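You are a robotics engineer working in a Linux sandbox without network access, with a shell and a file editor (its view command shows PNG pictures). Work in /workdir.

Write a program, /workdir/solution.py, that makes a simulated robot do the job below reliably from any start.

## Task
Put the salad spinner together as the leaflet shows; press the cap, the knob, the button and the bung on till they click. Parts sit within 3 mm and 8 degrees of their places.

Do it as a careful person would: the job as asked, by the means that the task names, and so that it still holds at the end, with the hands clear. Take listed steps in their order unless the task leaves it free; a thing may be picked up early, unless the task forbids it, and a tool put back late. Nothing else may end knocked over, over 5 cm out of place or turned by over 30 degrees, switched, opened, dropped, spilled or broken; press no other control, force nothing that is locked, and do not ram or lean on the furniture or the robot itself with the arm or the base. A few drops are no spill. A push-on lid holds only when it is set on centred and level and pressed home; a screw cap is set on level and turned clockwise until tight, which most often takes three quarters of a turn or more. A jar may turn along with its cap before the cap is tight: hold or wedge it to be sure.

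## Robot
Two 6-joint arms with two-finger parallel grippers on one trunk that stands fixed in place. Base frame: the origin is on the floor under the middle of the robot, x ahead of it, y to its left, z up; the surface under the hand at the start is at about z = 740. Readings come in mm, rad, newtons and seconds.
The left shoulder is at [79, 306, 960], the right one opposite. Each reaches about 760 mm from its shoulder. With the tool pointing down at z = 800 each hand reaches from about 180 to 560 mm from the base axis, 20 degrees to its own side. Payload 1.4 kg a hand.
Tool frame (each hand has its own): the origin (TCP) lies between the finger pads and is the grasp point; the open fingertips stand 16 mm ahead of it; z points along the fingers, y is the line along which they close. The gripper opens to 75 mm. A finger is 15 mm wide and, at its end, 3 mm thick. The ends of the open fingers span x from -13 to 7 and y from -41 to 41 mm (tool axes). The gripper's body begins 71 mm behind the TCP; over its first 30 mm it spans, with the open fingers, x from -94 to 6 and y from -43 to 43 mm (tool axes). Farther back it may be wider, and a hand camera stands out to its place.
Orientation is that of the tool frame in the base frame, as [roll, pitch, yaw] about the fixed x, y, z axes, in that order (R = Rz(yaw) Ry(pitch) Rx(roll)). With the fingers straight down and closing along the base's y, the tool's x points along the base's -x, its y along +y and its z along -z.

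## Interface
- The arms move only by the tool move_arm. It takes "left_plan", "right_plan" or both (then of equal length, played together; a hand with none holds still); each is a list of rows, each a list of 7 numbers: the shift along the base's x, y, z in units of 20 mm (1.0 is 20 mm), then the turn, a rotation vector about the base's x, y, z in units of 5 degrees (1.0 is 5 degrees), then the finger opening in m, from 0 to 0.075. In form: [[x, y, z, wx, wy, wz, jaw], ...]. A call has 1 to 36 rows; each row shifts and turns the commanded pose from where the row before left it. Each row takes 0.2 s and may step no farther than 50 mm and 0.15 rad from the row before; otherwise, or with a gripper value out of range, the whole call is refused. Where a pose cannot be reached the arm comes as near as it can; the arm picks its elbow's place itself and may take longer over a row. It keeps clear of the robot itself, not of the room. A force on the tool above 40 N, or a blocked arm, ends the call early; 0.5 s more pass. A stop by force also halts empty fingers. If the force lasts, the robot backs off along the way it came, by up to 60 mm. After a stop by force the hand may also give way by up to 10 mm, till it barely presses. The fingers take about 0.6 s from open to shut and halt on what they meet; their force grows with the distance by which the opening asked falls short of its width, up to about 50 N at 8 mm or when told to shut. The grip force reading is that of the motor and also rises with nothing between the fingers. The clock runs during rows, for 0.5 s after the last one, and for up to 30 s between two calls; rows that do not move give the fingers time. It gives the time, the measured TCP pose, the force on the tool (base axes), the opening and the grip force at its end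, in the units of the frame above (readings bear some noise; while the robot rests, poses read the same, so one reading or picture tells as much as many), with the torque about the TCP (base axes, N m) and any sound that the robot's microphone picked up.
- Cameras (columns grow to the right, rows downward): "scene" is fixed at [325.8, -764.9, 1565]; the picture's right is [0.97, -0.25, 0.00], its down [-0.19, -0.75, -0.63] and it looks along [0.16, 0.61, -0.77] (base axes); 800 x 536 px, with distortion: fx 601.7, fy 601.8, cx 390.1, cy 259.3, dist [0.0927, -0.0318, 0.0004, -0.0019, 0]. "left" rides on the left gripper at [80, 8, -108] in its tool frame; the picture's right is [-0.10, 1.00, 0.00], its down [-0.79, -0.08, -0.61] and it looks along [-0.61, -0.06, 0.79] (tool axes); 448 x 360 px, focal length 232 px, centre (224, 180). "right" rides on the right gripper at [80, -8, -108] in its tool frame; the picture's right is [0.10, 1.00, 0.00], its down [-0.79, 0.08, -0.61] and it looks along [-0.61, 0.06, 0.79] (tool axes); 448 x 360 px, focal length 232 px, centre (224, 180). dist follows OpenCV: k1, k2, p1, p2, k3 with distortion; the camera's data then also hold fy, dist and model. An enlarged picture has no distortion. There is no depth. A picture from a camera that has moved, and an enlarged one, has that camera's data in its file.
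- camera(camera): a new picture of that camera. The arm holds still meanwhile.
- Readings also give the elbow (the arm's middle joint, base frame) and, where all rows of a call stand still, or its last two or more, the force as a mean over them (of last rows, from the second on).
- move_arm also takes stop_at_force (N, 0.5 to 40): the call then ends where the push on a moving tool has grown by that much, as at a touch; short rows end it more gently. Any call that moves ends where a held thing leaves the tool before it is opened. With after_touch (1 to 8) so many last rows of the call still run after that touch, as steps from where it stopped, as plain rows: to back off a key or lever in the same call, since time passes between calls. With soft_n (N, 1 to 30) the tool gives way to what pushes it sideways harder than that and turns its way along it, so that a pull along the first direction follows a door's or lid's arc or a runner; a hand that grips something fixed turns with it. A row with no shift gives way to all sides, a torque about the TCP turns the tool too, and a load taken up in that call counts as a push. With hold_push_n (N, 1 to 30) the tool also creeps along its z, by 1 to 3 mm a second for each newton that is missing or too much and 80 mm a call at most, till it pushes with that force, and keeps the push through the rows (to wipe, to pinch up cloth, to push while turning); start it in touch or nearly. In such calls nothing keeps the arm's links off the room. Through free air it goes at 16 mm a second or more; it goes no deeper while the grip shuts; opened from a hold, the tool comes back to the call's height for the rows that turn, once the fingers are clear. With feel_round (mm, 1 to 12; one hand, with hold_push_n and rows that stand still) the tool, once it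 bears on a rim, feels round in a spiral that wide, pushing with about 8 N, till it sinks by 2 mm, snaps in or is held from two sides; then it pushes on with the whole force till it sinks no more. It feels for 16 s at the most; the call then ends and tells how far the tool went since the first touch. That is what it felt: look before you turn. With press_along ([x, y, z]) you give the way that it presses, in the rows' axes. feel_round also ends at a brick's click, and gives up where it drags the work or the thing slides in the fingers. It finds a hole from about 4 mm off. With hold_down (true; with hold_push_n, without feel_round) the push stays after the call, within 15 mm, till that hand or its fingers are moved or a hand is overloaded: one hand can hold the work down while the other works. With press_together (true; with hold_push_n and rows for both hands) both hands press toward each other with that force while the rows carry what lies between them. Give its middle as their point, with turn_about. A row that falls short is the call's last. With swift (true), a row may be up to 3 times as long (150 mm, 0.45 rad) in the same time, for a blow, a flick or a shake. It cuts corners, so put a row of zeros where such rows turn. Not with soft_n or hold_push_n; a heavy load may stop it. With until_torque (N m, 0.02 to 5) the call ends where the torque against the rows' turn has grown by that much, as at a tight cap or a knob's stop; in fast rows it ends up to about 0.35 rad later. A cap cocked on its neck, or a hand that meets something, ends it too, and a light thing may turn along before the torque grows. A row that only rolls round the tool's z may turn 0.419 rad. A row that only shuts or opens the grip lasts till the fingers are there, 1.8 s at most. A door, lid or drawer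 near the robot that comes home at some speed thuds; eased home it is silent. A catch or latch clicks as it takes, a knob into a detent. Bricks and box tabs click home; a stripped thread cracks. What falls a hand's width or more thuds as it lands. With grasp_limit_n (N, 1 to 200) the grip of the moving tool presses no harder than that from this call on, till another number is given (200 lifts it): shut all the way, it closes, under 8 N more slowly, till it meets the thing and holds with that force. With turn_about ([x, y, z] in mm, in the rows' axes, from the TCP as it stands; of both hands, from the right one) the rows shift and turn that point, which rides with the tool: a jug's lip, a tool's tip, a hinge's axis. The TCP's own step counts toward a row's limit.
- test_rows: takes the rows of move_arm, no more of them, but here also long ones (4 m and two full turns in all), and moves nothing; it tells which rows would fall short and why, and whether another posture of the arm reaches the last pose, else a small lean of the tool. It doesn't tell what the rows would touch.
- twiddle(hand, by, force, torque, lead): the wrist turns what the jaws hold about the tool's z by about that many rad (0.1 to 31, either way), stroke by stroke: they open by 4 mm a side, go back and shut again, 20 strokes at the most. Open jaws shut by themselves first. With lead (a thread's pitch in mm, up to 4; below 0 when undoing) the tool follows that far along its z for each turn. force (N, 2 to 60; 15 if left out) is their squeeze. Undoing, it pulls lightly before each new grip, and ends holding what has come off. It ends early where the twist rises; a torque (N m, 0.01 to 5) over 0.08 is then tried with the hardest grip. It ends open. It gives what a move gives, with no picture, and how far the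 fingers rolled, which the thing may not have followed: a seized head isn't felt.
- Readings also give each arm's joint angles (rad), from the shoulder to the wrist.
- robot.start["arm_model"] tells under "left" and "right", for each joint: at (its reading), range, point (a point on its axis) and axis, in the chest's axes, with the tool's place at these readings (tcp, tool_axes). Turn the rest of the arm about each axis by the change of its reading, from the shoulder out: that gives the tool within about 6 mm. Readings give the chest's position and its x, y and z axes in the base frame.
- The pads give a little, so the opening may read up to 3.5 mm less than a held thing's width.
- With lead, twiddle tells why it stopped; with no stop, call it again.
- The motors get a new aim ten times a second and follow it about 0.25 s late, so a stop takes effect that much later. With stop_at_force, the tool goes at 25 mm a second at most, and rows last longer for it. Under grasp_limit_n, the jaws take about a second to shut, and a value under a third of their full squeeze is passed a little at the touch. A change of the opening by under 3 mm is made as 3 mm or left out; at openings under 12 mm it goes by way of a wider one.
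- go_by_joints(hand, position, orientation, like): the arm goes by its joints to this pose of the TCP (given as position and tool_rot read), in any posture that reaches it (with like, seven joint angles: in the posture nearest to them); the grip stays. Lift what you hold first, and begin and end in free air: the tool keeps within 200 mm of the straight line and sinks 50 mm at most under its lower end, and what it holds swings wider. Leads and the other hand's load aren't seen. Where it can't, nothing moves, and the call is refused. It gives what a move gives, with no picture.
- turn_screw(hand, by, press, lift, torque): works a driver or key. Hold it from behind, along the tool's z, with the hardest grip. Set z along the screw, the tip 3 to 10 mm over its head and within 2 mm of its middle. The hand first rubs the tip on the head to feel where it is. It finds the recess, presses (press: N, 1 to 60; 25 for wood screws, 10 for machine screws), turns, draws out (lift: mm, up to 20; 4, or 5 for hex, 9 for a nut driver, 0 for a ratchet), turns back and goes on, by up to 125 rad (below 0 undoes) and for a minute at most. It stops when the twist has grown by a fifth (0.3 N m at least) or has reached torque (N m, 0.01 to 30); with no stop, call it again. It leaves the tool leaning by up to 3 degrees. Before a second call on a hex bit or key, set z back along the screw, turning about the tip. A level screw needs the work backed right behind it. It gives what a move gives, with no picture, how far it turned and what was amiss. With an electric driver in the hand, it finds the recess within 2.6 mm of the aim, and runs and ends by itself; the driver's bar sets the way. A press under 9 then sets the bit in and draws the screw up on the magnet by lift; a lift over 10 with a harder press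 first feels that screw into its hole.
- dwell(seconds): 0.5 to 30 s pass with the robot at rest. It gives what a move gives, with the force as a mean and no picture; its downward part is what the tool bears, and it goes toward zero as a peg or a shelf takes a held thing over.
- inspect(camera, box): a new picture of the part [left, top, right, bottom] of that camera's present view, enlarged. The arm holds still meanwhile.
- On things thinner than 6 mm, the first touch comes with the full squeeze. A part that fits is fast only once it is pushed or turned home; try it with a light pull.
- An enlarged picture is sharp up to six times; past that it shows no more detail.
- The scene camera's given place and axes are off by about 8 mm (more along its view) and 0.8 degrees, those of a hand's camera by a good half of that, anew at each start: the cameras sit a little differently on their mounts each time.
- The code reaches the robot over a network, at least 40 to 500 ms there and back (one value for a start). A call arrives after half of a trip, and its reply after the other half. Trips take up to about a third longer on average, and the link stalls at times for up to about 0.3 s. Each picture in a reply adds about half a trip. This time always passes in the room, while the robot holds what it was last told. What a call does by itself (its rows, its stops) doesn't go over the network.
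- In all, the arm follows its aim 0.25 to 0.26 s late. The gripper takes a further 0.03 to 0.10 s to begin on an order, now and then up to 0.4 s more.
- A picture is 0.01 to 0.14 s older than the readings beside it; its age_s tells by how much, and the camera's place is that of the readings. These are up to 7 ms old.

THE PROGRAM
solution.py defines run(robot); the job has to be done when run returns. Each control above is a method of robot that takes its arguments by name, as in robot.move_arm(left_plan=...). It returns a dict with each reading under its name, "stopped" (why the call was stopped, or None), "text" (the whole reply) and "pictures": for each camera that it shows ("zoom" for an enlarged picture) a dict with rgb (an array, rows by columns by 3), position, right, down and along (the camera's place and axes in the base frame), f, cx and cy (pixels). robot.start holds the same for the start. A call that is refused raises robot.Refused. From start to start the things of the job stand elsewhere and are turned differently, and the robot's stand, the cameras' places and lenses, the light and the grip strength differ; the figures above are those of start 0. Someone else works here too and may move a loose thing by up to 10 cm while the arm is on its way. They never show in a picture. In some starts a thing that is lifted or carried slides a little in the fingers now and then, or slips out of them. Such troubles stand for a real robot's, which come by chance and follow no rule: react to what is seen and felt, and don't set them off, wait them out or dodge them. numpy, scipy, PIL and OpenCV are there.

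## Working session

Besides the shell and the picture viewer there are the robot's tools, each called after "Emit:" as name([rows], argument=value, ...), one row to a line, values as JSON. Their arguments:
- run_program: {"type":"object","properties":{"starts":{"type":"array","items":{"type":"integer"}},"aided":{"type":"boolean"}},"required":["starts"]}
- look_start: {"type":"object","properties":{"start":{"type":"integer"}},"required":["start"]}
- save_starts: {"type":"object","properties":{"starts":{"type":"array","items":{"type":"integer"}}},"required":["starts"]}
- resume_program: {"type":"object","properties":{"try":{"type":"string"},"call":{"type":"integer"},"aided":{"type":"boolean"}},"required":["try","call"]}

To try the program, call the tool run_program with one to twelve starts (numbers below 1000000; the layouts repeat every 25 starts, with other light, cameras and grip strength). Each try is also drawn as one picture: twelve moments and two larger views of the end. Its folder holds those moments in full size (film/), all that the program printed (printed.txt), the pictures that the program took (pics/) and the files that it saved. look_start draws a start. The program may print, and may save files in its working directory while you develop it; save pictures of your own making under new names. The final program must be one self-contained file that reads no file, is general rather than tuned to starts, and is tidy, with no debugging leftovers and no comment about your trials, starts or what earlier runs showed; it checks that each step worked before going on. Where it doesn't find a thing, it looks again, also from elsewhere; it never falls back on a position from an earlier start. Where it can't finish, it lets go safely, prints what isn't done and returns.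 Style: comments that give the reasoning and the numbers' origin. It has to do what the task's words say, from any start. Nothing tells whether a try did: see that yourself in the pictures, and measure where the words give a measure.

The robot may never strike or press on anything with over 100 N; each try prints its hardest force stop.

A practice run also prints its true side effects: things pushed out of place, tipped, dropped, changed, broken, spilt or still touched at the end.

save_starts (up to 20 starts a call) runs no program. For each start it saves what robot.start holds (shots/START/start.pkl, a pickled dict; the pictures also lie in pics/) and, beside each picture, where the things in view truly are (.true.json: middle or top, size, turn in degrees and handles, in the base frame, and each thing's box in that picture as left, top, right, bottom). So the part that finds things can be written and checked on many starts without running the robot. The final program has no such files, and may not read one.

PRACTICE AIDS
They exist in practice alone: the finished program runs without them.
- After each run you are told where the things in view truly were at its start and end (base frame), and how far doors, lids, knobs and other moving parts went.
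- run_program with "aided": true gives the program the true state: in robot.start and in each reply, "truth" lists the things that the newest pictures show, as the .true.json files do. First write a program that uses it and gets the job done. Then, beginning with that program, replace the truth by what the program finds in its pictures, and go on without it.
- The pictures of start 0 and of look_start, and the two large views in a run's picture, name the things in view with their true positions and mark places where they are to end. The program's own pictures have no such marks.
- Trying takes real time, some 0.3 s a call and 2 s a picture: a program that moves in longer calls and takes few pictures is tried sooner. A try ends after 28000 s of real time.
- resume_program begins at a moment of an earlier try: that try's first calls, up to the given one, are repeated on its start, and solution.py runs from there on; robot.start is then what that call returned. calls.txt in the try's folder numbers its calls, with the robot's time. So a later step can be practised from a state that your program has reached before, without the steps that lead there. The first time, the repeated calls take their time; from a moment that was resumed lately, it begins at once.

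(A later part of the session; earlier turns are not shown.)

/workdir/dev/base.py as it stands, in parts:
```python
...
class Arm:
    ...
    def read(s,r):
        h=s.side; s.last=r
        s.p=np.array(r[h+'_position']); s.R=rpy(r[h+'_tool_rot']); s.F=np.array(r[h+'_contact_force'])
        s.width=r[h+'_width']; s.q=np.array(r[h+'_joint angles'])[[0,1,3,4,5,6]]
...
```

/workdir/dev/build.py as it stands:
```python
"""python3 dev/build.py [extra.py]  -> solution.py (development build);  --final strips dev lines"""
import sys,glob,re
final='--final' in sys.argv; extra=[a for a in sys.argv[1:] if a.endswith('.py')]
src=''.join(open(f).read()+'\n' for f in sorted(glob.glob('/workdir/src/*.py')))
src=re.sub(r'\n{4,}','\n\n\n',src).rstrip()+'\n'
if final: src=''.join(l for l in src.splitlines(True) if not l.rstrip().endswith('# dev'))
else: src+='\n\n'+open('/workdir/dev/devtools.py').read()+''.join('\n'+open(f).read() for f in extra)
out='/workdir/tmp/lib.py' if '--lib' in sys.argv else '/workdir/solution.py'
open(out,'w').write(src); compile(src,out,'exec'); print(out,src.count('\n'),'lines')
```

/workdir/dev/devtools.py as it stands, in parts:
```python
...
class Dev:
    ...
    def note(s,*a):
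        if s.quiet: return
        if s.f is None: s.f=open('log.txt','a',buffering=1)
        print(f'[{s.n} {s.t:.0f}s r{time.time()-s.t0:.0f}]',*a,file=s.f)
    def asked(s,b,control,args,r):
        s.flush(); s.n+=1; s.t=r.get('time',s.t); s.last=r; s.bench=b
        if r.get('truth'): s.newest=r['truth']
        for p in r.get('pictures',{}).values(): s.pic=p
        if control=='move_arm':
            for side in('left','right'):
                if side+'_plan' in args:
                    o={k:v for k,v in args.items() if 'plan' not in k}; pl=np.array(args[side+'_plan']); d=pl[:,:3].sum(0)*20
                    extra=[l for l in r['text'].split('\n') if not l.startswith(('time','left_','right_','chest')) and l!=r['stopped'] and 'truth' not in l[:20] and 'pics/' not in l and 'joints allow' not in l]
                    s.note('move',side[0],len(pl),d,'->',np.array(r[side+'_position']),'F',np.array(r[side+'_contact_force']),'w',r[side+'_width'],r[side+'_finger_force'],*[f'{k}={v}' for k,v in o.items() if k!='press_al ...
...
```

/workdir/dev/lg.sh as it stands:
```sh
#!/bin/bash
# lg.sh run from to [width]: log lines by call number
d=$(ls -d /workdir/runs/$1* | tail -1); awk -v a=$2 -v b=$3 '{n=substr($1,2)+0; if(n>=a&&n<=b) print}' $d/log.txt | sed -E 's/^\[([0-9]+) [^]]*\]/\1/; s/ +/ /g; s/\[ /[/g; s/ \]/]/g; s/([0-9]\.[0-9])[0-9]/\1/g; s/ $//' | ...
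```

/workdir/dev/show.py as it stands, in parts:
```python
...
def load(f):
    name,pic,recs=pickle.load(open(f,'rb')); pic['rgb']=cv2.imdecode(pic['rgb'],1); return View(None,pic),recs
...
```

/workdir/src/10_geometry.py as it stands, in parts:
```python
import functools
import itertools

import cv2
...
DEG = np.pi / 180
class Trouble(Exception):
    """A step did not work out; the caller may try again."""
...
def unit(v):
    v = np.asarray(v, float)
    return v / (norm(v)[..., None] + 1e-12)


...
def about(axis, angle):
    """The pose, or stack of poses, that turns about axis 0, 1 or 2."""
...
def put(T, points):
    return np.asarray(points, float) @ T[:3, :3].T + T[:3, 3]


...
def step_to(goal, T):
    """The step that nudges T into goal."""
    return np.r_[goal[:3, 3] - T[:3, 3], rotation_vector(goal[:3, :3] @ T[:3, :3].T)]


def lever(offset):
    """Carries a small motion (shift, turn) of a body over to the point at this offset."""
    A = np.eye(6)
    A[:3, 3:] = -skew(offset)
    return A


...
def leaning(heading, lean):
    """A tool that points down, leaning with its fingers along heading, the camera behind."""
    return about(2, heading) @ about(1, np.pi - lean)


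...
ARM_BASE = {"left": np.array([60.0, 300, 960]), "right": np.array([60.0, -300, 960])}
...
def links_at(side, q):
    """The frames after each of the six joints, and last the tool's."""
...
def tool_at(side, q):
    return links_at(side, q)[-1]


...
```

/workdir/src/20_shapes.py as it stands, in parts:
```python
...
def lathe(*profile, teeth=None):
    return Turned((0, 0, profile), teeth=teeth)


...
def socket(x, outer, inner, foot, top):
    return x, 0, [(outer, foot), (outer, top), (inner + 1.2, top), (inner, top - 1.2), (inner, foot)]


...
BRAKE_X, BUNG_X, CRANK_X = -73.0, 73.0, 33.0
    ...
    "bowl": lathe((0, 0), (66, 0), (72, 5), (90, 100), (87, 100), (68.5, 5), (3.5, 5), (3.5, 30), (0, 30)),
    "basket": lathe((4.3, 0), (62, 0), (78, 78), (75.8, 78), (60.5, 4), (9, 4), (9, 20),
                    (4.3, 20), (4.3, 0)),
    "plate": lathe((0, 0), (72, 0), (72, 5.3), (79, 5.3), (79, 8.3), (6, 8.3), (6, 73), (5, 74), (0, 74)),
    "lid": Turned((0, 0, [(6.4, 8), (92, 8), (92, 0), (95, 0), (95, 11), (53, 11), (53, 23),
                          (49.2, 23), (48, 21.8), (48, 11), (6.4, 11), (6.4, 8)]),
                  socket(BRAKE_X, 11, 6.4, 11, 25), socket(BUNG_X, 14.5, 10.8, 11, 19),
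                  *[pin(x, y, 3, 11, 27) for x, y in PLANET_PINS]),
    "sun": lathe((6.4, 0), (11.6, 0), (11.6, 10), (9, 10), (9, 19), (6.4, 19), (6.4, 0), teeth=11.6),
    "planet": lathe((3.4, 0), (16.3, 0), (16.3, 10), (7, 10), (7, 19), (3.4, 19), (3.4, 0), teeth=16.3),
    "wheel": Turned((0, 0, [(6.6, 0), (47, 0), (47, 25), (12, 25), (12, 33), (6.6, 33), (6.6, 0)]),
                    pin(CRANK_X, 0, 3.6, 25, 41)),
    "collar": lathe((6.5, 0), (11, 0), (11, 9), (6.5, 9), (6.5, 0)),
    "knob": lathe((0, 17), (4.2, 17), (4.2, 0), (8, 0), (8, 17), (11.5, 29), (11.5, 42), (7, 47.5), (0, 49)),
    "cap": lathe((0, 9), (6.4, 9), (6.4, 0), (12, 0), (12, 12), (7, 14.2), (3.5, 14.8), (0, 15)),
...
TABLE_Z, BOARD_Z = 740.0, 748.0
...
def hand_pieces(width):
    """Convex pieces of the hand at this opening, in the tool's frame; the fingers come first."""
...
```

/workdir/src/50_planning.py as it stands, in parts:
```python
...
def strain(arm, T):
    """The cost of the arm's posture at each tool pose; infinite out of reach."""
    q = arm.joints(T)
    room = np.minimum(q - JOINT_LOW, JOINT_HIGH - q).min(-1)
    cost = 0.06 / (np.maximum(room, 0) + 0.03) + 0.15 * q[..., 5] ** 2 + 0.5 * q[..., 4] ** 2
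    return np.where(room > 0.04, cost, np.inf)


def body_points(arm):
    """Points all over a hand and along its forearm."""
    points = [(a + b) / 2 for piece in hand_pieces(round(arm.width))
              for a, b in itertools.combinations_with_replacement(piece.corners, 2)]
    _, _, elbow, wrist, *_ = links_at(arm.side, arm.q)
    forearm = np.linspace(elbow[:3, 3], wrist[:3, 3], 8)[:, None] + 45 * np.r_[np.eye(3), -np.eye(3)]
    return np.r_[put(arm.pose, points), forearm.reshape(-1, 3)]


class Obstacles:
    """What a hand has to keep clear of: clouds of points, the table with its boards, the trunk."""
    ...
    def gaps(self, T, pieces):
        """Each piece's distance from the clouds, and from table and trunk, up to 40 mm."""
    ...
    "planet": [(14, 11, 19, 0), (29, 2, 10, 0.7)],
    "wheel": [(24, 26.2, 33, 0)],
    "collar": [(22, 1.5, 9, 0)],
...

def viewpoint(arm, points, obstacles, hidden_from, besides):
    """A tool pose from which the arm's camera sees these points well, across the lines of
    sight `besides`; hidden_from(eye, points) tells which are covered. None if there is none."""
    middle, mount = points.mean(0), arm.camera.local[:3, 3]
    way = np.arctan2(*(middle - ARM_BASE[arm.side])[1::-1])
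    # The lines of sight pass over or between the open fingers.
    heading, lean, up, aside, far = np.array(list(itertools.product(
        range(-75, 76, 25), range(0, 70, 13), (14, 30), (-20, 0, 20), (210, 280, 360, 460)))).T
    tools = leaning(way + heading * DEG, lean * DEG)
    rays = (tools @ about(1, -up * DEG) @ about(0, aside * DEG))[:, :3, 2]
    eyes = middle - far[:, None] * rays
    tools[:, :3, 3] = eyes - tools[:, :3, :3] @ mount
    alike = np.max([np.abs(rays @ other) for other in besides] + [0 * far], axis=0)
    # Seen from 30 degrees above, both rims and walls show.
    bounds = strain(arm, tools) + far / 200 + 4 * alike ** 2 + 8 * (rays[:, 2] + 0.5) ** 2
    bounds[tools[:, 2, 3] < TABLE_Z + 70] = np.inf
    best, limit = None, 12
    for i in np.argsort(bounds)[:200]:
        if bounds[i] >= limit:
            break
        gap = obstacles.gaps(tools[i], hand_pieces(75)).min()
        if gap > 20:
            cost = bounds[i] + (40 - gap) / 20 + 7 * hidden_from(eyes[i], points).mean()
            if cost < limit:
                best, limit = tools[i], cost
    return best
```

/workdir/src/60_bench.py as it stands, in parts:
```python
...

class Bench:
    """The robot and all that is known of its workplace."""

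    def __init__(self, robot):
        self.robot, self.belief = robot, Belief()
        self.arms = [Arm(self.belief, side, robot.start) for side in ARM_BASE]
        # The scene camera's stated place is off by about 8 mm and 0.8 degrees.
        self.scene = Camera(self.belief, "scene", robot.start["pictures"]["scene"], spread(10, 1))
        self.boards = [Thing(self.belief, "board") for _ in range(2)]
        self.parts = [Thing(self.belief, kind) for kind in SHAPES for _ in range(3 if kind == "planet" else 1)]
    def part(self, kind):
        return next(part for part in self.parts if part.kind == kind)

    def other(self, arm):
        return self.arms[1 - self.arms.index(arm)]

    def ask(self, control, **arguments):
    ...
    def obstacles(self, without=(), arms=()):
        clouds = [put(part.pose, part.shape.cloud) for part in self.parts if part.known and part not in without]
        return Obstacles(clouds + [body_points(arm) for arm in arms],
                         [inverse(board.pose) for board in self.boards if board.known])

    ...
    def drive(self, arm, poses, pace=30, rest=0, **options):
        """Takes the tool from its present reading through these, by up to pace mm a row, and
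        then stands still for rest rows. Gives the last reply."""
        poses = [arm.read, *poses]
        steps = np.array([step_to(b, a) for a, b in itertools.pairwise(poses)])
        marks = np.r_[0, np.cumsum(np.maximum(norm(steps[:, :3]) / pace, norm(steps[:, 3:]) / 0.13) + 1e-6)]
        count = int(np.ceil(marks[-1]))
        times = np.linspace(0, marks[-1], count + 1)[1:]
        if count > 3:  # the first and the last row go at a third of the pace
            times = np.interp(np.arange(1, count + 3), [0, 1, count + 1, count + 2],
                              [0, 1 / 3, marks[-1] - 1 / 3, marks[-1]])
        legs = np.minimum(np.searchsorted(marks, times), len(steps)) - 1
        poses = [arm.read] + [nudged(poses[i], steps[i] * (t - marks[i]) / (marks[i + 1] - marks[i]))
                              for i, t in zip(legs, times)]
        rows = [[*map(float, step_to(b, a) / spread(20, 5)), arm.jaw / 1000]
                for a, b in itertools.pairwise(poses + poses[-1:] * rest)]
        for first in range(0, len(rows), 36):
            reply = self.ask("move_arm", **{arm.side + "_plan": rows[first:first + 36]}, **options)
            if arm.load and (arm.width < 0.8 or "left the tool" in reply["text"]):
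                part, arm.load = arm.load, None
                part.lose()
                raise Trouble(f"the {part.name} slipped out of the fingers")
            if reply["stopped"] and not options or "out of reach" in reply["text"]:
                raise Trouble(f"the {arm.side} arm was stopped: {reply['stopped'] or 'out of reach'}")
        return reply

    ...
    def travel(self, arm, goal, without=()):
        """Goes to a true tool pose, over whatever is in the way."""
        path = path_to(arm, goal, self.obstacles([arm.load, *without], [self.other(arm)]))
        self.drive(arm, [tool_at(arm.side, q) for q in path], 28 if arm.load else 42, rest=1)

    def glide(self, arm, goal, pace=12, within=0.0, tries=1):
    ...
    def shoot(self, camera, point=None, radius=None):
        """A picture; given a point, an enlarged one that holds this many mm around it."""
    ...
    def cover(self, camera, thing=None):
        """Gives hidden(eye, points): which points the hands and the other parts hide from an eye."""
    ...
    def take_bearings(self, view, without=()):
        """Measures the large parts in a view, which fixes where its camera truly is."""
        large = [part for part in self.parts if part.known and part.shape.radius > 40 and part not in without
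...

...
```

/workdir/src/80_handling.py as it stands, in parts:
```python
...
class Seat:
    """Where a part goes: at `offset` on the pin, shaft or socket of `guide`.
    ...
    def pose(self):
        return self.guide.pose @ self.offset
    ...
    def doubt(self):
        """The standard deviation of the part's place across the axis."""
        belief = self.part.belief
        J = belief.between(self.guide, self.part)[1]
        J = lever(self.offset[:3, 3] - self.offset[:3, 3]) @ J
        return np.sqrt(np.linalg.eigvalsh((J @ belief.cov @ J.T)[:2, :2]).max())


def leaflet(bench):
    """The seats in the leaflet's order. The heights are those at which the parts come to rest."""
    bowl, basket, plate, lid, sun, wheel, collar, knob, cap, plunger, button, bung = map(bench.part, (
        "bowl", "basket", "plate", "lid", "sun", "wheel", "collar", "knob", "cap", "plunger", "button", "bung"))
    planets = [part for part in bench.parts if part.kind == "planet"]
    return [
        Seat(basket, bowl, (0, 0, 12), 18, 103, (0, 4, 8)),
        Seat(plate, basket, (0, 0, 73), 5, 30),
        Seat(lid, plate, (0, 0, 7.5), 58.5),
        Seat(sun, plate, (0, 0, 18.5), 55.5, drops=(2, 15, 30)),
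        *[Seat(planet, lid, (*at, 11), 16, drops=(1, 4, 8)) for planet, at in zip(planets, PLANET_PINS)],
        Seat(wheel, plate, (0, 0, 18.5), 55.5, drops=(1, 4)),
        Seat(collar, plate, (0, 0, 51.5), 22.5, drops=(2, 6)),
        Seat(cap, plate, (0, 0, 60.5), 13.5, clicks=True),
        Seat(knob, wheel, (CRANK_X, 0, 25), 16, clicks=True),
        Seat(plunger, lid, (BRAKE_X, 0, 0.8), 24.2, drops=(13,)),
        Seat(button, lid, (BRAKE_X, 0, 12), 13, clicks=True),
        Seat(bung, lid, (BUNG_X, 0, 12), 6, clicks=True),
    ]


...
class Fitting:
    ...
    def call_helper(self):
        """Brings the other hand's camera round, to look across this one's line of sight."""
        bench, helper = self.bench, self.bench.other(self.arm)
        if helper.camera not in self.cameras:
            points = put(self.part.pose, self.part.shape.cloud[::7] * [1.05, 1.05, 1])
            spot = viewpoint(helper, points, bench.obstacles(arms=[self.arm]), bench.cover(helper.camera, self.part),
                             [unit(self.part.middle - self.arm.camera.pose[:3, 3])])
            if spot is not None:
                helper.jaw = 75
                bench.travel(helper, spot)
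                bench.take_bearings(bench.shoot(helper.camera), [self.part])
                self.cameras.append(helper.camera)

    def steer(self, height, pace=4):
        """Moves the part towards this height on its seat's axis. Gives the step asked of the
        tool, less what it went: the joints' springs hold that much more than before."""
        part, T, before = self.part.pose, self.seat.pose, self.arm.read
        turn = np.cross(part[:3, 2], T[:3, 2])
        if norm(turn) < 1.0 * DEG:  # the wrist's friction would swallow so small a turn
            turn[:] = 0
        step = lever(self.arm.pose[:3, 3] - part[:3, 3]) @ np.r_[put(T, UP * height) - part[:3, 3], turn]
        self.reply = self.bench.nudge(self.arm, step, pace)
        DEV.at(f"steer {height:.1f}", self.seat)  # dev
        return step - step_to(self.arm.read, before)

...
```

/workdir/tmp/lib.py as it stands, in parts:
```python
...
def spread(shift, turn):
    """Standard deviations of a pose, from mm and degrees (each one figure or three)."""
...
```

View /workdir/tmp/m.png

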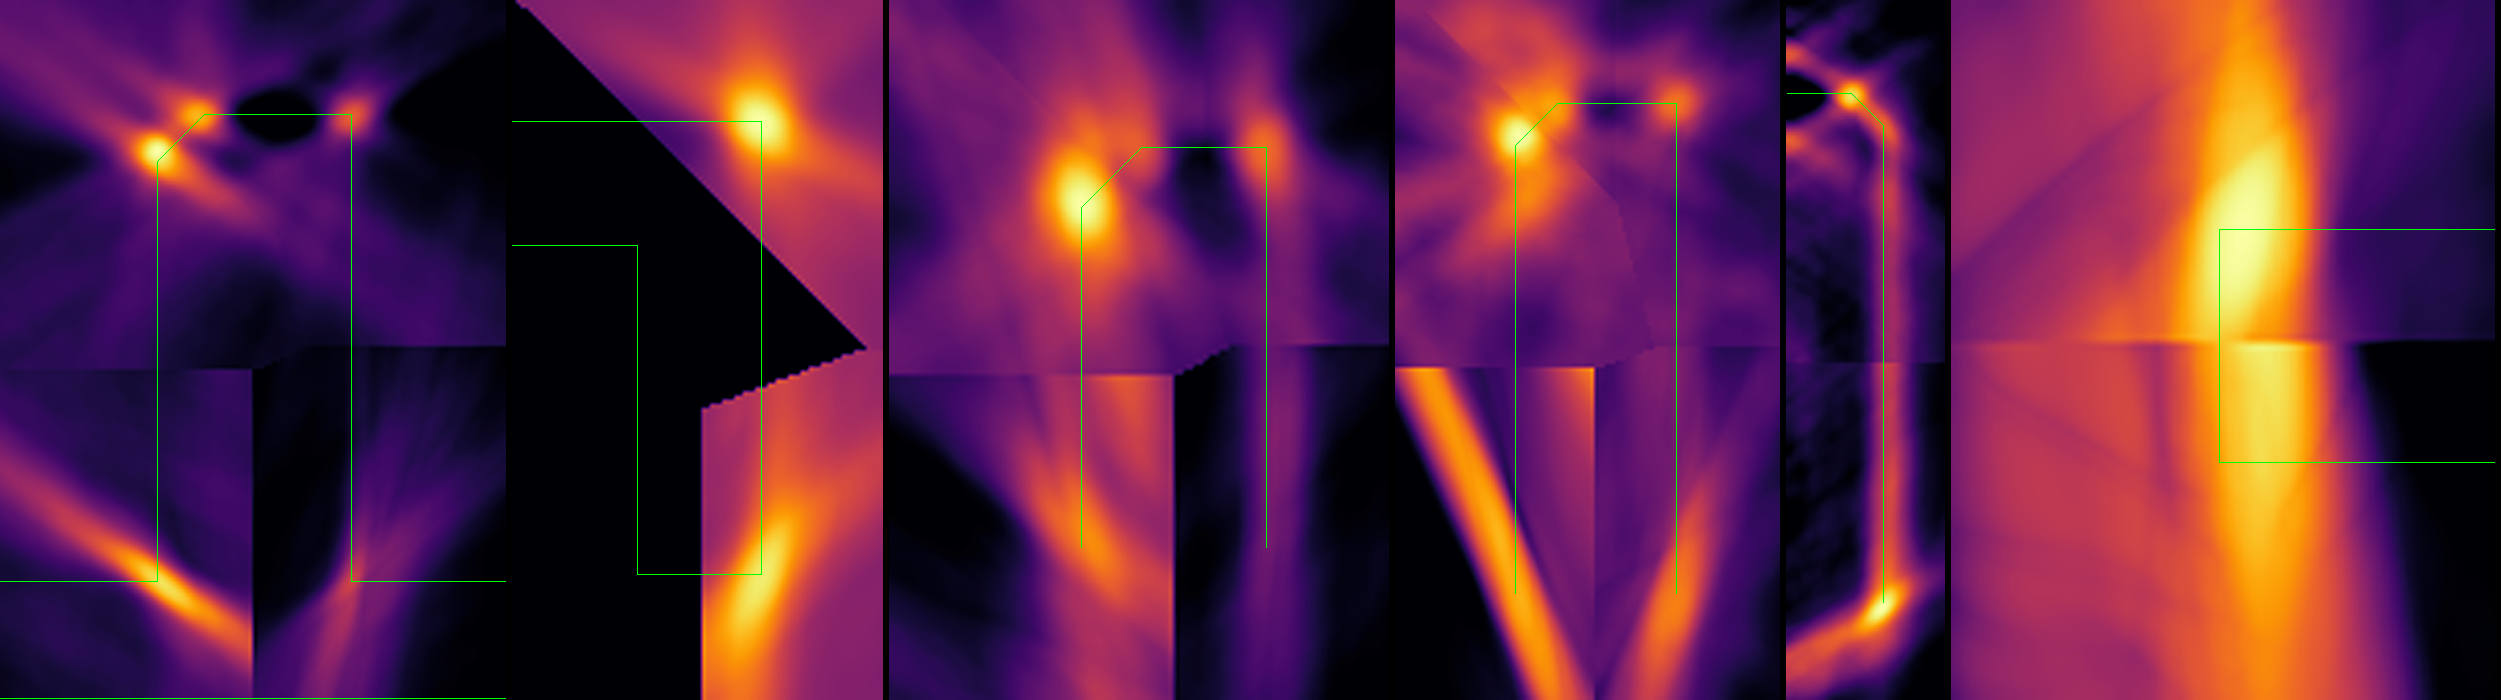

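```bash
cd /workdir; sed -i 's/(inner + 1.2, top), (inner, top - 1.2)/(inner + 1, top), (inner, top - 1)/; s/(49.2, 23), (48, 21.8)/(49, 23), (48, 22)/; s/\[(6.4, 8), (92, 8)/[(6.7, 8), (92, 8)/; s/(48, 11), (6.4, 11), (6.4, 8)/(48, 11), (6.7, 11), (6.7, 8)/' src/20_shapes.py; python3 dev/build.py --lib
python3 - <<'E'
import pickle,glob,collections,re
f=glob.glob('/workdir/runs/*/trunk.pkl')[0]; d=pickle.load(open(f,'rb'))
c=collections.Counter(re.sub(r'[-0-9.]+','#',t) for T,t in d)
for k,v in c.most_common(6): print(v,repr(k[:400]))
E
(python3 dev/tomo.py plate tmp/a.png 014,015,016 0,0,68,82,-3,12 0,0,3,9,5,12 0,0,2,8,70,77 ; python3 dev/tomo.py sun tmp/b.png 014,015,016 0,0,4,14,-3,22;  python3 dev/tomo.py planet tmp/c.png 014,015,016 0,0,1,19,-3,22 ) > tmp/o1.txt &
python3 dev/tomo.py wheel tmp/d.png 014,015,016 0,0,42,50,-3,28 0,0,4,15,22,36 33,0,0,6,22,44; python3 dev/tomo.py collar tmp/e.png 014,015,016 0,0,4,14,-3,12; python3 dev/tomo.py basket tmp/f.png 014,015,016 0,0,2,12,1,23 0,0,72,82,72,82 0,0,56,66,-3,8; wait; cat tmp/o1.txt
```

```text
/workdir/tmp/lib.py 1504 lines
212 'every row is in reach'
33 "left hand would fall short: row # (row #: the arm would meet the robot's body; short by # mm and # rad; no clear posture reaches the last pose from here; it does with the tool turned by [#, #, #] rad about the base axes)"
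3 "left hand would fall short: row # (row #: the arm would meet the robot's body; short by # mm and # rad; no clear posture reaches the last pose from here)"
2 "left hand would fall short: row # (row #: the arm would meet the robot's body; short by # mm and # rad; another posture of the arm reaches the last pose)"
15 views, mean match 0.743
(0.0, 0.0) [(47.1, 0.0, 0.83), (47.0, 25.0, 0.79)]
(0.0, 0.0) [(11.9, 25.0, 0.66), (9.4, 35.7, 0.62), (4.2, 35.9, 0.58), (5.1, 33.9, 0.58), (7.5, 34.7, 0.52), (6.3, 22.0, 0.49), (4.0, 32.1, 0.49), (12.1, 29.0, 0.48), (12.5, 35.9, 0.48), (12.5, 30.7, 0.45)]
(33.0, 0.0) [(0.0, 42.0, 0.62), (3.1, 40.6, 0.62), (0.8, 41.9, 0.61), (4.4, 39.7, 0.53), (3.8, 24.4, 0.52), (3.8, 27.2, 0.46), (4.2, 27.8, 0.46), (4.2, 29.4, 0.45), (4.2, 30.4, 0.45), (4.5, 35.6, 0.45)]
3 views, mean match 0.931
(0.0, 0.0) [(6.5, 9.0, 0.86), (11.0, 9.0, 0.78), (10.9, -0.1, 0.64), (8.6, 10.1, 0.45), (4.6, 9.9, 0.42), (8.8, 7.9, 0.4), (6.2, 11.1, 0.33), (4.3, 11.8, 0.32), (5.5, 11.4, 0.31)]
17 views, mean match 0.78
(0.0, 0.0) [(4.5, 20.0, 0.81), (9.1, 4.2, 0.73), (9.0, 20.0, 0.73), (2.4, 14.3, 0.67), (7.0, 17.5, 0.65), (6.7, 22.4, 0.64), (11.9, 13.7, 0.59), (2.0, 10.7, 0.54), (10.8, 17.6, 0.53), (5.8, 6.1, 0.48)]
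(0.0, 0.0) [(77.9, 77.9, 0.75), (75.9, 78.0, 0.71), (77.2, 72.2, 0.48), (73.9, 79.6, 0.47)]
(0.0, 0.0) [(62.6, 1.9, 0.8), (62.0, -0.4, 0.79), (60.7, 3.8, 0.66), (59.7, 0.7, 0.63), (59.5, -0.1, 0.63), (64.2, 7.9, 0.59), (65.5, 7.9, 0.58), (58.6, 1.0, 0.58), (56.4, -3.0, 0.55), (56.0, 0.0, 0.52)]
27 views, mean match 0.81
(0.0, 0.0) [(79.0, 8.2, 0.76), (79.0, 5.5, 0.75), (81.7, -2.6, 0.38)]
(0.0, 0.0) [(6.1, 8.4, 0.5), (3.2, 5.0, 0.4)]
(0.0, 0.0) [(5.0, 74.0, 0.75), (2.0, 75.8, 0.48)]
23 views, mean match 0.794
(0.0, 0.0) [(6.3, 19.1, 0.86), (9.2, 19.0, 0.78), (11.7, 1.0, 0.65), (9.5, 10.3, 0.63), (7.8, 18.3, 0.6), (7.8, 19.7, 0.59), (7.3, 19.7, 0.59), (10.1, -0.4, 0.57), (11.5, 10.2, 0.52), (11.9, 3.9, 0.51)]
30 views, mean match 0.866
(0.0, 0.0) [(3.4, 19.0, 0.88), (7.0, 19.0, 0.8), (1.0, 19.9, 0.7), (1.0, 18.1, 0.68), (5.2, 19.7, 0.63), (16.3, 0.2, 0.62), (2.3, 20.5, 0.62), (5.3, 18.3, 0.62), (2.6, 17.5, 0.59), (7.0, 10.0, 0.59)]
```

```bash
cd /workdir; sed -i 's/(6.6, 0), (47, 0), (47, 25), (12, 25), (12, 33), (6.6, 33), (6.6, 0)/(6.4, 0), (47, 0), (47, 25), (12, 25), (12, 35), (6.4, 35), (6.4, 0)/; s/pin(CRANK_X, 0, 3.6, 25, 41)/pin(CRANK_X, 0, 4, 25, 41)/' src/20_shapes.py; python3 dev/build.py --lib;  python3 dev/tomo.py wheel tmp/d.png 014,015,016 0,0,42,50,-3,28 0,0,4,15,22,39 33,0,0,6,22,44; grep -h "fit .* wheel" runs/014*/log.txt | awk '{print $1,$5,$6,$8,$9}' | tr '\n' ';'; python3 - <<'E'
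import json,glob
for t in json.load(open(sorted(glob.glob('/workdir/shots/1/pics/*scene*.true.json'))[0])):
    if isinstance(t,dict): print(t['name'],t.get('size'),t.get('foot_top_z'),[k for k in t if k not in('name','size','foot_top_z','centre','box','tilt','yaw')])
E
```

```text
/workdir/tmp/lib.py 1504 lines
15 views, mean match 0.741
(0.0, 0.0) [(47.0, -0.1, 0.83), (47.0, 25.0, 0.79)]
(0.0, 0.0) [(6.7, 37.1, 0.8), (12.0, 37.1, 0.74), (11.9, 25.0, 0.66), (9.3, 35.6, 0.63), (9.3, 38.4, 0.6), (4.2, 35.9, 0.59), (8.3, 38.4, 0.59), (4.9, 33.8, 0.58), (4.1, 33.6, 0.58), (4.0, 38.6, 0.58)]
(33.0, 0.0) [(3.1, 40.6, 0.62), (0.8, 41.9, 0.61), (0.2, 42.0, 0.61), (4.4, 39.6, 0.53), (4.0, 24.5, 0.53), (4.1, 27.8, 0.48), (4.1, 29.2, 0.47), (4.1, 30.2, 0.47), (4.0, 32.4, 0.46), (4.5, 35.6, 0.46)]
[191 left px0.9 m0.80 n40;[244 left px0.5 m0.89 n23;[308 right px2.7 m0.74 n454;[309 scene px3.4 m0.71 n547;[311 right px3.0 m0.72 n486;[318 right px3.0 m0.72 n454;[321 right px2.8 m0.73 n420;[322 scene px3.8 m0.42 n492;[327 right px2.6 m0.72 n394;[328 scene px3.8 m0.44 n488;[329 left px2.2 m0.75 n306;[331 right px2.6 m0.72 n391;[332 scene px3.8 m0.38 n483;[333 left px2.2 m0.78 n306;[337 right px2.5 m0.60 n355;[338 scene px3.7 m0.71 n452;[339 left px2.0 m0.57 n278;[342 right px2.1 m0.21 n270;[343 scene px3.7 m0.33 n474;[344 left px1.9 m0.19 n254;[347 right px0.6 m0.40 n32;
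```

View /workdir/tmp/d.png

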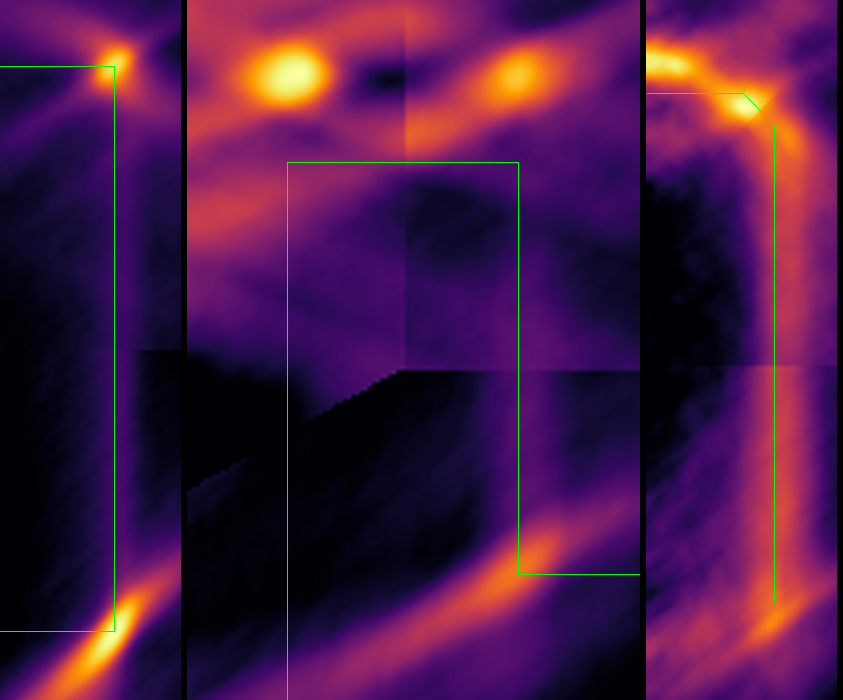

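```bash
cd /workdir; python3 - <<'E'
p='src/20_shapes.py'; s=open(p).read()
s=s.replace("(6.4, 0), (47, 0), (47, 25), (12, 25), (12, 35), (6.4, 35), (6.4, 0)","(6.7, 0), (47, 0), (47, 25), (12, 25), (12, 37), (6.7, 37), (6.7, 0)")
s=s.replace("lathe((4.3, 0), (62, 0), (78, 78), (75.8, 78), (60.5, 4), (9, 4), (9, 20),\n                    (4.3, 20), (4.3, 0))","lathe((4.5, 0), (62, 0), (78, 78), (76, 78), (60.7, 4), (9, 4), (9, 20),\n                    (4.5, 20), (4.5, 0))")
s=s.replace("(11.6, 10), (9, 10), (9, 19)","(11.6, 10), (9.2, 10), (9.2, 19)")
s=s.replace("(0, 17), (4.2, 17), (4.2, 0)","(0, 17), (4.4, 17), (4.4, 0)")
open(p,'w').write(s)
p='src/50_planning.py'; s=open(p).read()
s=s.replace('"wheel": [(24, 26.2, 33, 0)]','"wheel": [(24, 27, 37, 0)]')
a=s.index("def viewpoint(")
s=s[:a]+'''def viewpoints(arm, points, obstacles, hidden_from, besides=()):
    """The best few tool poses from which the arm's camera sees these points, across the lines
    of sight `besides`; hidden_from(eye, points) tells which are covered."""
    middle, mount = points.mean(0), arm.camera.local[:3, 3]
    way = np.arctan2(*(middle - ARM_BASE[arm.side])[1::-1])
    # The lines of sight pass over or between the open fingers.
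    heading, lean, up, aside, far = np.array(list(itertools.product(
        range(-75, 76, 25), range(0, 80, 13), (18, 33), (-20, 0, 20), (210, 280, 360, 460)))).T
    tools = leaning(way + heading * DEG, lean * DEG)
    rays = (tools @ about(1, -up * DEG) @ about(0, aside * DEG))[:, :3, 2]
    eyes = middle - far[:, None] * rays
    tools[:, :3, 3] = eyes - tools[:, :3, :3] @ mount
    alike = np.max([np.abs(rays @ other) for other in besides] + [0 * far], axis=0)
    # Seen from 30 degrees above, both rims and walls show.
    bounds = strain(arm, tools) + far / 200 + 4 * alike ** 2 + 8 * (rays[:, 2] + 0.5) ** 2
    bounds[tools[:, 2, 3] < TABLE_Z + 70] = np.inf
    found = []
    for i in np.argsort(bounds)[:250]:
        if bounds[i] > (found[5][0] if len(found) > 5 else 12):
            break
        gap = obstacles.gaps(tools[i], hand_pieces(75)).min()
        if gap > 20:
            found = sorted(found + [(bounds[i] + (40 - gap) / 15 + 7 * hidden_from(eyes[i], points).mean(), i)])
    return [tools[i] for _, i in found[:6]]
'''
s=s.replace('''    points = [(a + b) / 2 for piece in hand_pieces(round(arm.width))
              for a, b in itertools.combinations_with_replacement(piece.corners, 2)]
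    _, _, elbow, wrist, *_ = links_at(arm.side, arm.q)
    forearm = np.linspace(elbow[:3, 3], wrist[:3, 3], 8)[:, None] + 45 * np.r_[np.eye(3), -np.eye(3)]
    return np.r_[put(arm.pose, points), forearm.reshape(-1, 3)]''','''    points = [(a + b) / 2 for piece in hand_pieces(round(arm.width))
              for a, b in itertools.combinations_with_replacement(piece.corners, 2)]
    _, _, elbow, wrist, *_ = links_at(arm.side, arm.q)
    # The robot keeps its arms farther apart than their shapes call for.
    star = np.r_[np.eye(3), -np.eye(3)]
    hand = put(arm.pose, points)[:, None] + 22 * star[np.arange(len(points)) % 6, None]
    forearm = np.linspace(elbow[:3, 3], wrist[:3, 3], 8)[:, None] + 65 * star
    return np.r_[hand.reshape(-1, 3), forearm.reshape(-1, 3)]''')
open(p,'w').write(s)

p='src/60_bench.py'; s=open(p).read()
s=s.replace('''        rows = [[*map(float, step_to(b, a) / spread(20, 5)), arm.jaw / 1000]
                for a, b in itertools.pairwise(poses + poses[-1:] * rest)]
        for first''','''        rows = rows_through(arm, poses + poses[-1:] * rest)
        for first''')
s=s.replace('''            if reply["stopped"] and not options or "out of reach" in reply["text"]:
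                raise Trouble(f"the {arm.side} arm was stopped: {reply['stopped'] or 'out of reach'}")''','''            if reply["stopped"] and not options or shortfall(reply) > 6:
                raise Trouble(f"the {arm.side} arm was stopped: {reply['stopped'] or 'out of reach'}")''')
s=s.replace('''        self.drive(arm, [tool_at(arm.side, q) for q in path], 28 if arm.load else 42, rest=1)
''','''        poses = [tool_at(arm.side, q) for q in path]
        trial = rows_through(arm, [arm.read] + poses[::-(len(poses) // 12 + 1)][::-1])
        if shortfall(self.ask("test_rows", **{arm.side + "_plan": trial})) > 6:
            raise Trouble(f"the {arm.side} arm cannot go that way")
        self.drive(arm, poses, 28 if arm.load else 42, rest=1)

    def bring_camera(self, arm, thing, besides=()):
        """Takes an empty hand to where its camera sees the thing well; tells whether it could."""
        points = put(thing.pose, thing.shape.cloud[::7] * [1.05, 1.05, 1])
        arm.jaw = 75
        for spot in viewpoints(arm, points, self.obstacles(arms=[self.other(arm)]),
                               self.cover(arm.camera, thing), besides):
            with contextlib.suppress(Trouble):
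                self.travel(arm, spot)
                self.take_bearings(self.shoot(arm.camera), [thing])
                return True
        return False
''')
s=s.replace('''class Bench:
''','''def rows_through(arm, poses):
    return [[*map(float, step_to(b, a) / spread(20, 5)), arm.jaw / 1000] for a, b in itertools.pairwise(poses)]


def shortfall(reply):
    """By how many mm a row falls short at the worst; a turn counts as at the hand's length."""
    found = re.findall(r"short by ([\\d.]+) mm and ([\\d.]+) rad", reply["text"])
    return max([float(mm) + 100 * float(rad) for mm, rad in found], default=0.0)


class Bench:
''')
open(p,'w').write(s)
p='src/10_geometry.py'; s=open(p).read()
s=s.replace("import functools\nimport itertools\n","import contextlib\nimport functools\nimport itertools\nimport re\n")
open(p,'w').write(s)

p='src/80_handling.py'; s=open(p).read()
s=s.replace("        J = lever(self.offset[:3, 3] - self.offset[:3, 3]) @ J\n","")
s=s.replace("Seat(collar, plate, (0, 0, 51.5), 22.5, drops=(2, 6))","Seat(collar, plate, (0, 0, 55.5), 18.5, drops=(2, 6))")
s=s.replace("Seat(cap, plate, (0, 0, 60.5), 13.5, clicks=True)","Seat(cap, plate, (0, 0, 65), 9, clicks=True)")
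s=s.replace("Seat(bung, lid, (BUNG_X, 0, 12), 6, clicks=True)","Seat(bung, lid, (BUNG_X, 0, 13), 6, clicks=True)")
a=s.index("        bench, helper = self.bench, self.bench.other(self.arm)"); b=s.index("    def steer(")
s=s[:a]+'''        helper, sight = self.bench.other(self.arm), unit(self.part.middle - self.arm.camera.pose[:3, 3])
        if helper.camera not in self.cameras and self.bench.bring_camera(helper, self.part, [sight]):
            self.cameras.append(helper.camera)

'''+s[b:]
open(p,'w').write(s)
p='dev/devtools.py'; s=open(p).read()
s=s.replace("        if control=='move_arm':","        if control=='test_rows' and 'every row' not in r['text']: s.note('test',r['text'][:200])\n        if control=='move_arm':")
open(p,'w').write(s)
E
sed -i "s|^RESUME=.*|RESUME='016*/ck/0194_planet.pkl'; STOP=None|" dev/exp2.py; python3 dev/build.py dev/exp2.py
```

```text
/workdir/solution.py 1558 lines
```

Emit:
resume_program(try="016_start26", call=194, aided=true)

```text
start 26: the program ran to its end; ended at 826 s after 454 calls; force stops 0; side effects: none; picture: runs/017_start26/film.png
truly, at the start (base frame, mm): spinner bowl middle [508.0, 40.0, 790.0], turned -90.0 degrees; spinner basket middle [586.0, 380.0, 787.0], turned -90.0 degrees; drive plate middle [430.0, 256.0, 785.0], turned -90.0 degrees; spinner lid middle [570.0, -283.0, 761.0], turned -90.0 degrees; small gear middle [617.0, -115.0, 757.0], turned 20.0 degrees; planet gear middle [573.0, -128.0, 757.0], turned -90.0 degrees; planet gear middle [498.0, -118.0, 757.0], turned -8.0 degrees; planet gear middle [428.0, -91.0, 757.0], turned 43.0 degrees; crank wheel middle [386.0, -325.0, 768.0], turned 119.0 degrees; spacer collar middle [433.0, -208.0, 752.0], turned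 -90.0 degrees; brake plunger middle [623.0, 69.0, 751.0], turned 112.0 degrees; centre cap middle [373.0, -142.0, 755.0], turned -52.0 degrees; crank knob middle [638.0, 160.0, 754.0], turned -140.0 degrees; brake button middle [453.0, 428.0, 759.0], turned -90.0 degrees; bung middle [367.0, 460.0, 759.0], turned -176.0 degrees; gear board middle [508.0, -238.0, 744.0], turned -90.0 degrees
truly, at the end (base frame, mm): spinner bowl middle [506.0, 38.0, 790.0], turned -87.0 degrees; spinner lid middle [508.0, 37.0, 846.0], turned -88.0 degrees; crank wheel middle [508.0, 37.0, 864.0], turned -138.0 degrees; spacer collar middle [508.0, 38.0, 885.0], turned -59.0 degrees; brake plunger middle [623.0, 69.0, 751.0], turned 112.0 degrees; centre cap middle [508.0, 38.0, 898.0], turned -16.0 degrees; crank knob middle [638.0, 160.0, 754.0], turned -140.0 degrees; brake button middle [505.0, 110.0, 861.0], turned -176.0 degrees; bung middle [510.0, -36.0, 858.0], turned 137.0 degrees; gear board middle [508.0, -238.0, 744.0], turned -90.0 degrees; spinner leaflet middle [824.0, -36.0, 873.0], turned -80.0 degrees; checked napkin middle [437.0, -521.0, 765.0], its own corners [[418.0, -581.0, 741.0], [520.0, -509.0, 742.0], [496.0, -581.0, 787.0], [345.0, -535.0, 741.0]], 17% lying open; basket board middle [508.0, 318.0, 744.0], turned -90.0 degrees; blue t-shirt middle [699.0, -517.0, 772.0], its own corners (two of the hem, then the upper outer ends) [[704.0, -596.0, 741.0], [695.0, -524.0, 741.0], [797.0, -467.0, 741.0], [622.0, -571.0, 741.0]], the middle of its top edge [721.0, -433.0, 745.0], 20% lying open
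```

```bash
cd /workdir; dev/lg.sh 017 0 999 200 | grep -E '=====|TROUBLE|truth|FAILED|click|test|BAD|LOOSE' | cut -c1-180
```

```text
194 ===== planet right lean 40 w 14 drop 1.0 cost 3.2
238 fit scene px3.2 planet m0.7 n12 s0.4 BAD d [0.2 -0.0 -0.1] [0.0 0.1 -0.0]
239 truth [([534.0, 40.0, 853.0], 0, [844.0, 863.0]), ([498.0, -118.0, 757.0], 0, [748.0, 767.0]), ([428.0, -91.0, 757.0], 0, [748.0, 767.0])] [([508.0, 40.0, 790.0], 0, [740.0, 84
239 ===== planet left lean 40 w 14 drop 1.0 cost 1.0
245 fit left px5.3 planet m0.9 n162 s5.6 LOOSE d [-0.4 -2.5 5.4] [-0.4 0. -0.1]
254 TROUBLE the fingers did not get the planet
256 ===== planet left lean 40 w 14 drop 1.0 cost 0.9
260 fit left px5.4 planet m0.9 n166 s7.2 LOOSE d [4.8 -4.2 4.0] [-0.9 -0.0 -0.1]
274 fit left px1.3 plate m0.9 n10 s0.1 BAD d [-0.2 0.0 -0.6] [0.0 0.0 -0.0]
303 truth [([534.0, 40.0, 853.0], 0, [844.0, 863.0]), ([496.0, 63.0, 853.0], 0, [844.0, 863.0]), ([428.0, -91.0, 757.0], 0, [748.0, 767.0])] [([508.0, 40.0, 790.0], 0, [740.0, 840.
303 ===== planet right lean 40 w 14 drop 1.0 cost 0.7
320 fit right px1.3 plate m0.7 n12 s0.5 BAD d [0.4 -0.6 -0.9] [0.0 0.0 0.]
324 fit right px3.9 lid m0.7 n909 s0.4 LOOSE d [-1.1 1.7 -0.0] [0.0 0.0 0.1]
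346 truth [([534.0, 40.0, 853.0], 0, [844.0, 863.0]), ([496.0, 62.0, 853.0], 0, [844.0, 863.0]), ([495.0, 19.0, 853.0], 0, [844.0, 863.0])] [([508.0, 40.0, 790.0], 0, [740.0, 840.0
346 ===== wheel right lean 35 w 24 drop 1.0 cost 1.2
377 fit left px2.2 plate m0.8 n12 s0.8 BAD d [0.3 0.2 -0.0] [-0.1 0.1 0.3]
398 truth [([508.0, 40.0, 864.0], 0, [844.0, 885.0])] [([508.0, 40.0, 790.0], 0, [740.0, 840.0])]
398 ===== collar right lean 35 w 22 drop 2.0 cost 1.9
443 truth [([509.0, 41.0, 885.0], 0, [881.0, 890.0])] [([508.0, 40.0, 790.0], 0, [740.0, 840.0])]
443 ===== cap left lean 30 w 24 drop 0.0 cost 0.9
449 fit left px6.4 cap m0.8 n215 s8.8 LOOSE d [-1.1 -4.0 6.4] [-0.8 0.2 0.0]
497 fit left px4.7 lid m0.2 n56 s2.2 BAD d [1.2 0.2 1.5] [0.0 -0.2 1.8]
497 fit left px5.0 plate m0.3 n74 s0.7 BAD d [-0.9 -0.8 0.4] [-0.0 0. -0.0]
499 fit right px4.2 cap m0.6 n27 s4.5 LOOSE d [3.3 -1.3 7.5] [-0.0 -1.0 -0.1]
505 truth [([510.0, 40.0, 898.0], 0, [890.0, 905.0])] [([508.0, 40.0, 790.0], 0, [740.0, 840.0])]
505 ===== button left lean 20 w 30 drop 0.0 cost 0.6
560 fit left px3.3 lid m0.3 n192 s0.8 BAD d [-0.3 -0.1 0.2] [-0.5 0.0 -0.0]
562 fit right px3.8 button m0.5 n13 s0.3 BAD d [0.6 -0.3 0.0] [0.1 0.0 -0.0]
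568 truth [([512.0, 112.0, 861.0], 0, [850.0, 873.0])] [([508.0, 40.0, 790.0], 0, [740.0, 840.0])]
568 ===== bung left lean 30 w 12.6 drop 0.0 cost 1.2
577 fit left px6.7 bung m0.7 n415 s0.9 LOOSE d [-0.3 2.1 -0.2] [0.6 0.4 -0.0]
608 ENTRY FAILED
620 fit right px4.5 bung m0.8 n211 s1.6 LOOSE d [-1.4 2.7 -3.2] [0.0 0.2 0.0]
640 fit left px4.7 lid m0.2 n473 s4.6 BAD d [-1.8 -0.8 -2.6] [0.0 -0.1 -6.9]
642 fit right px3.6 lid m0.6 n336 s0.8 LOOSE d [1.0 -1.6 2.4] [0.2 0.0 3.0]
646 fit left px4.6 lid m0.2 n275 s5.5 BAD d [0.5 1.9 0.3] [-0.4 -0.4 8.7]
646 fit left px4.7 bung m0.7 n293 s3.4 LOOSE d [2.9 1.8 7.0] [-1.2 -0.0 2.2]
648 truth [([510.0, -36.0, 858.0], 1, [846.0, 869.0])] [([506.0, 38.0, 790.0], 0, [740.0, 840.0])]
```

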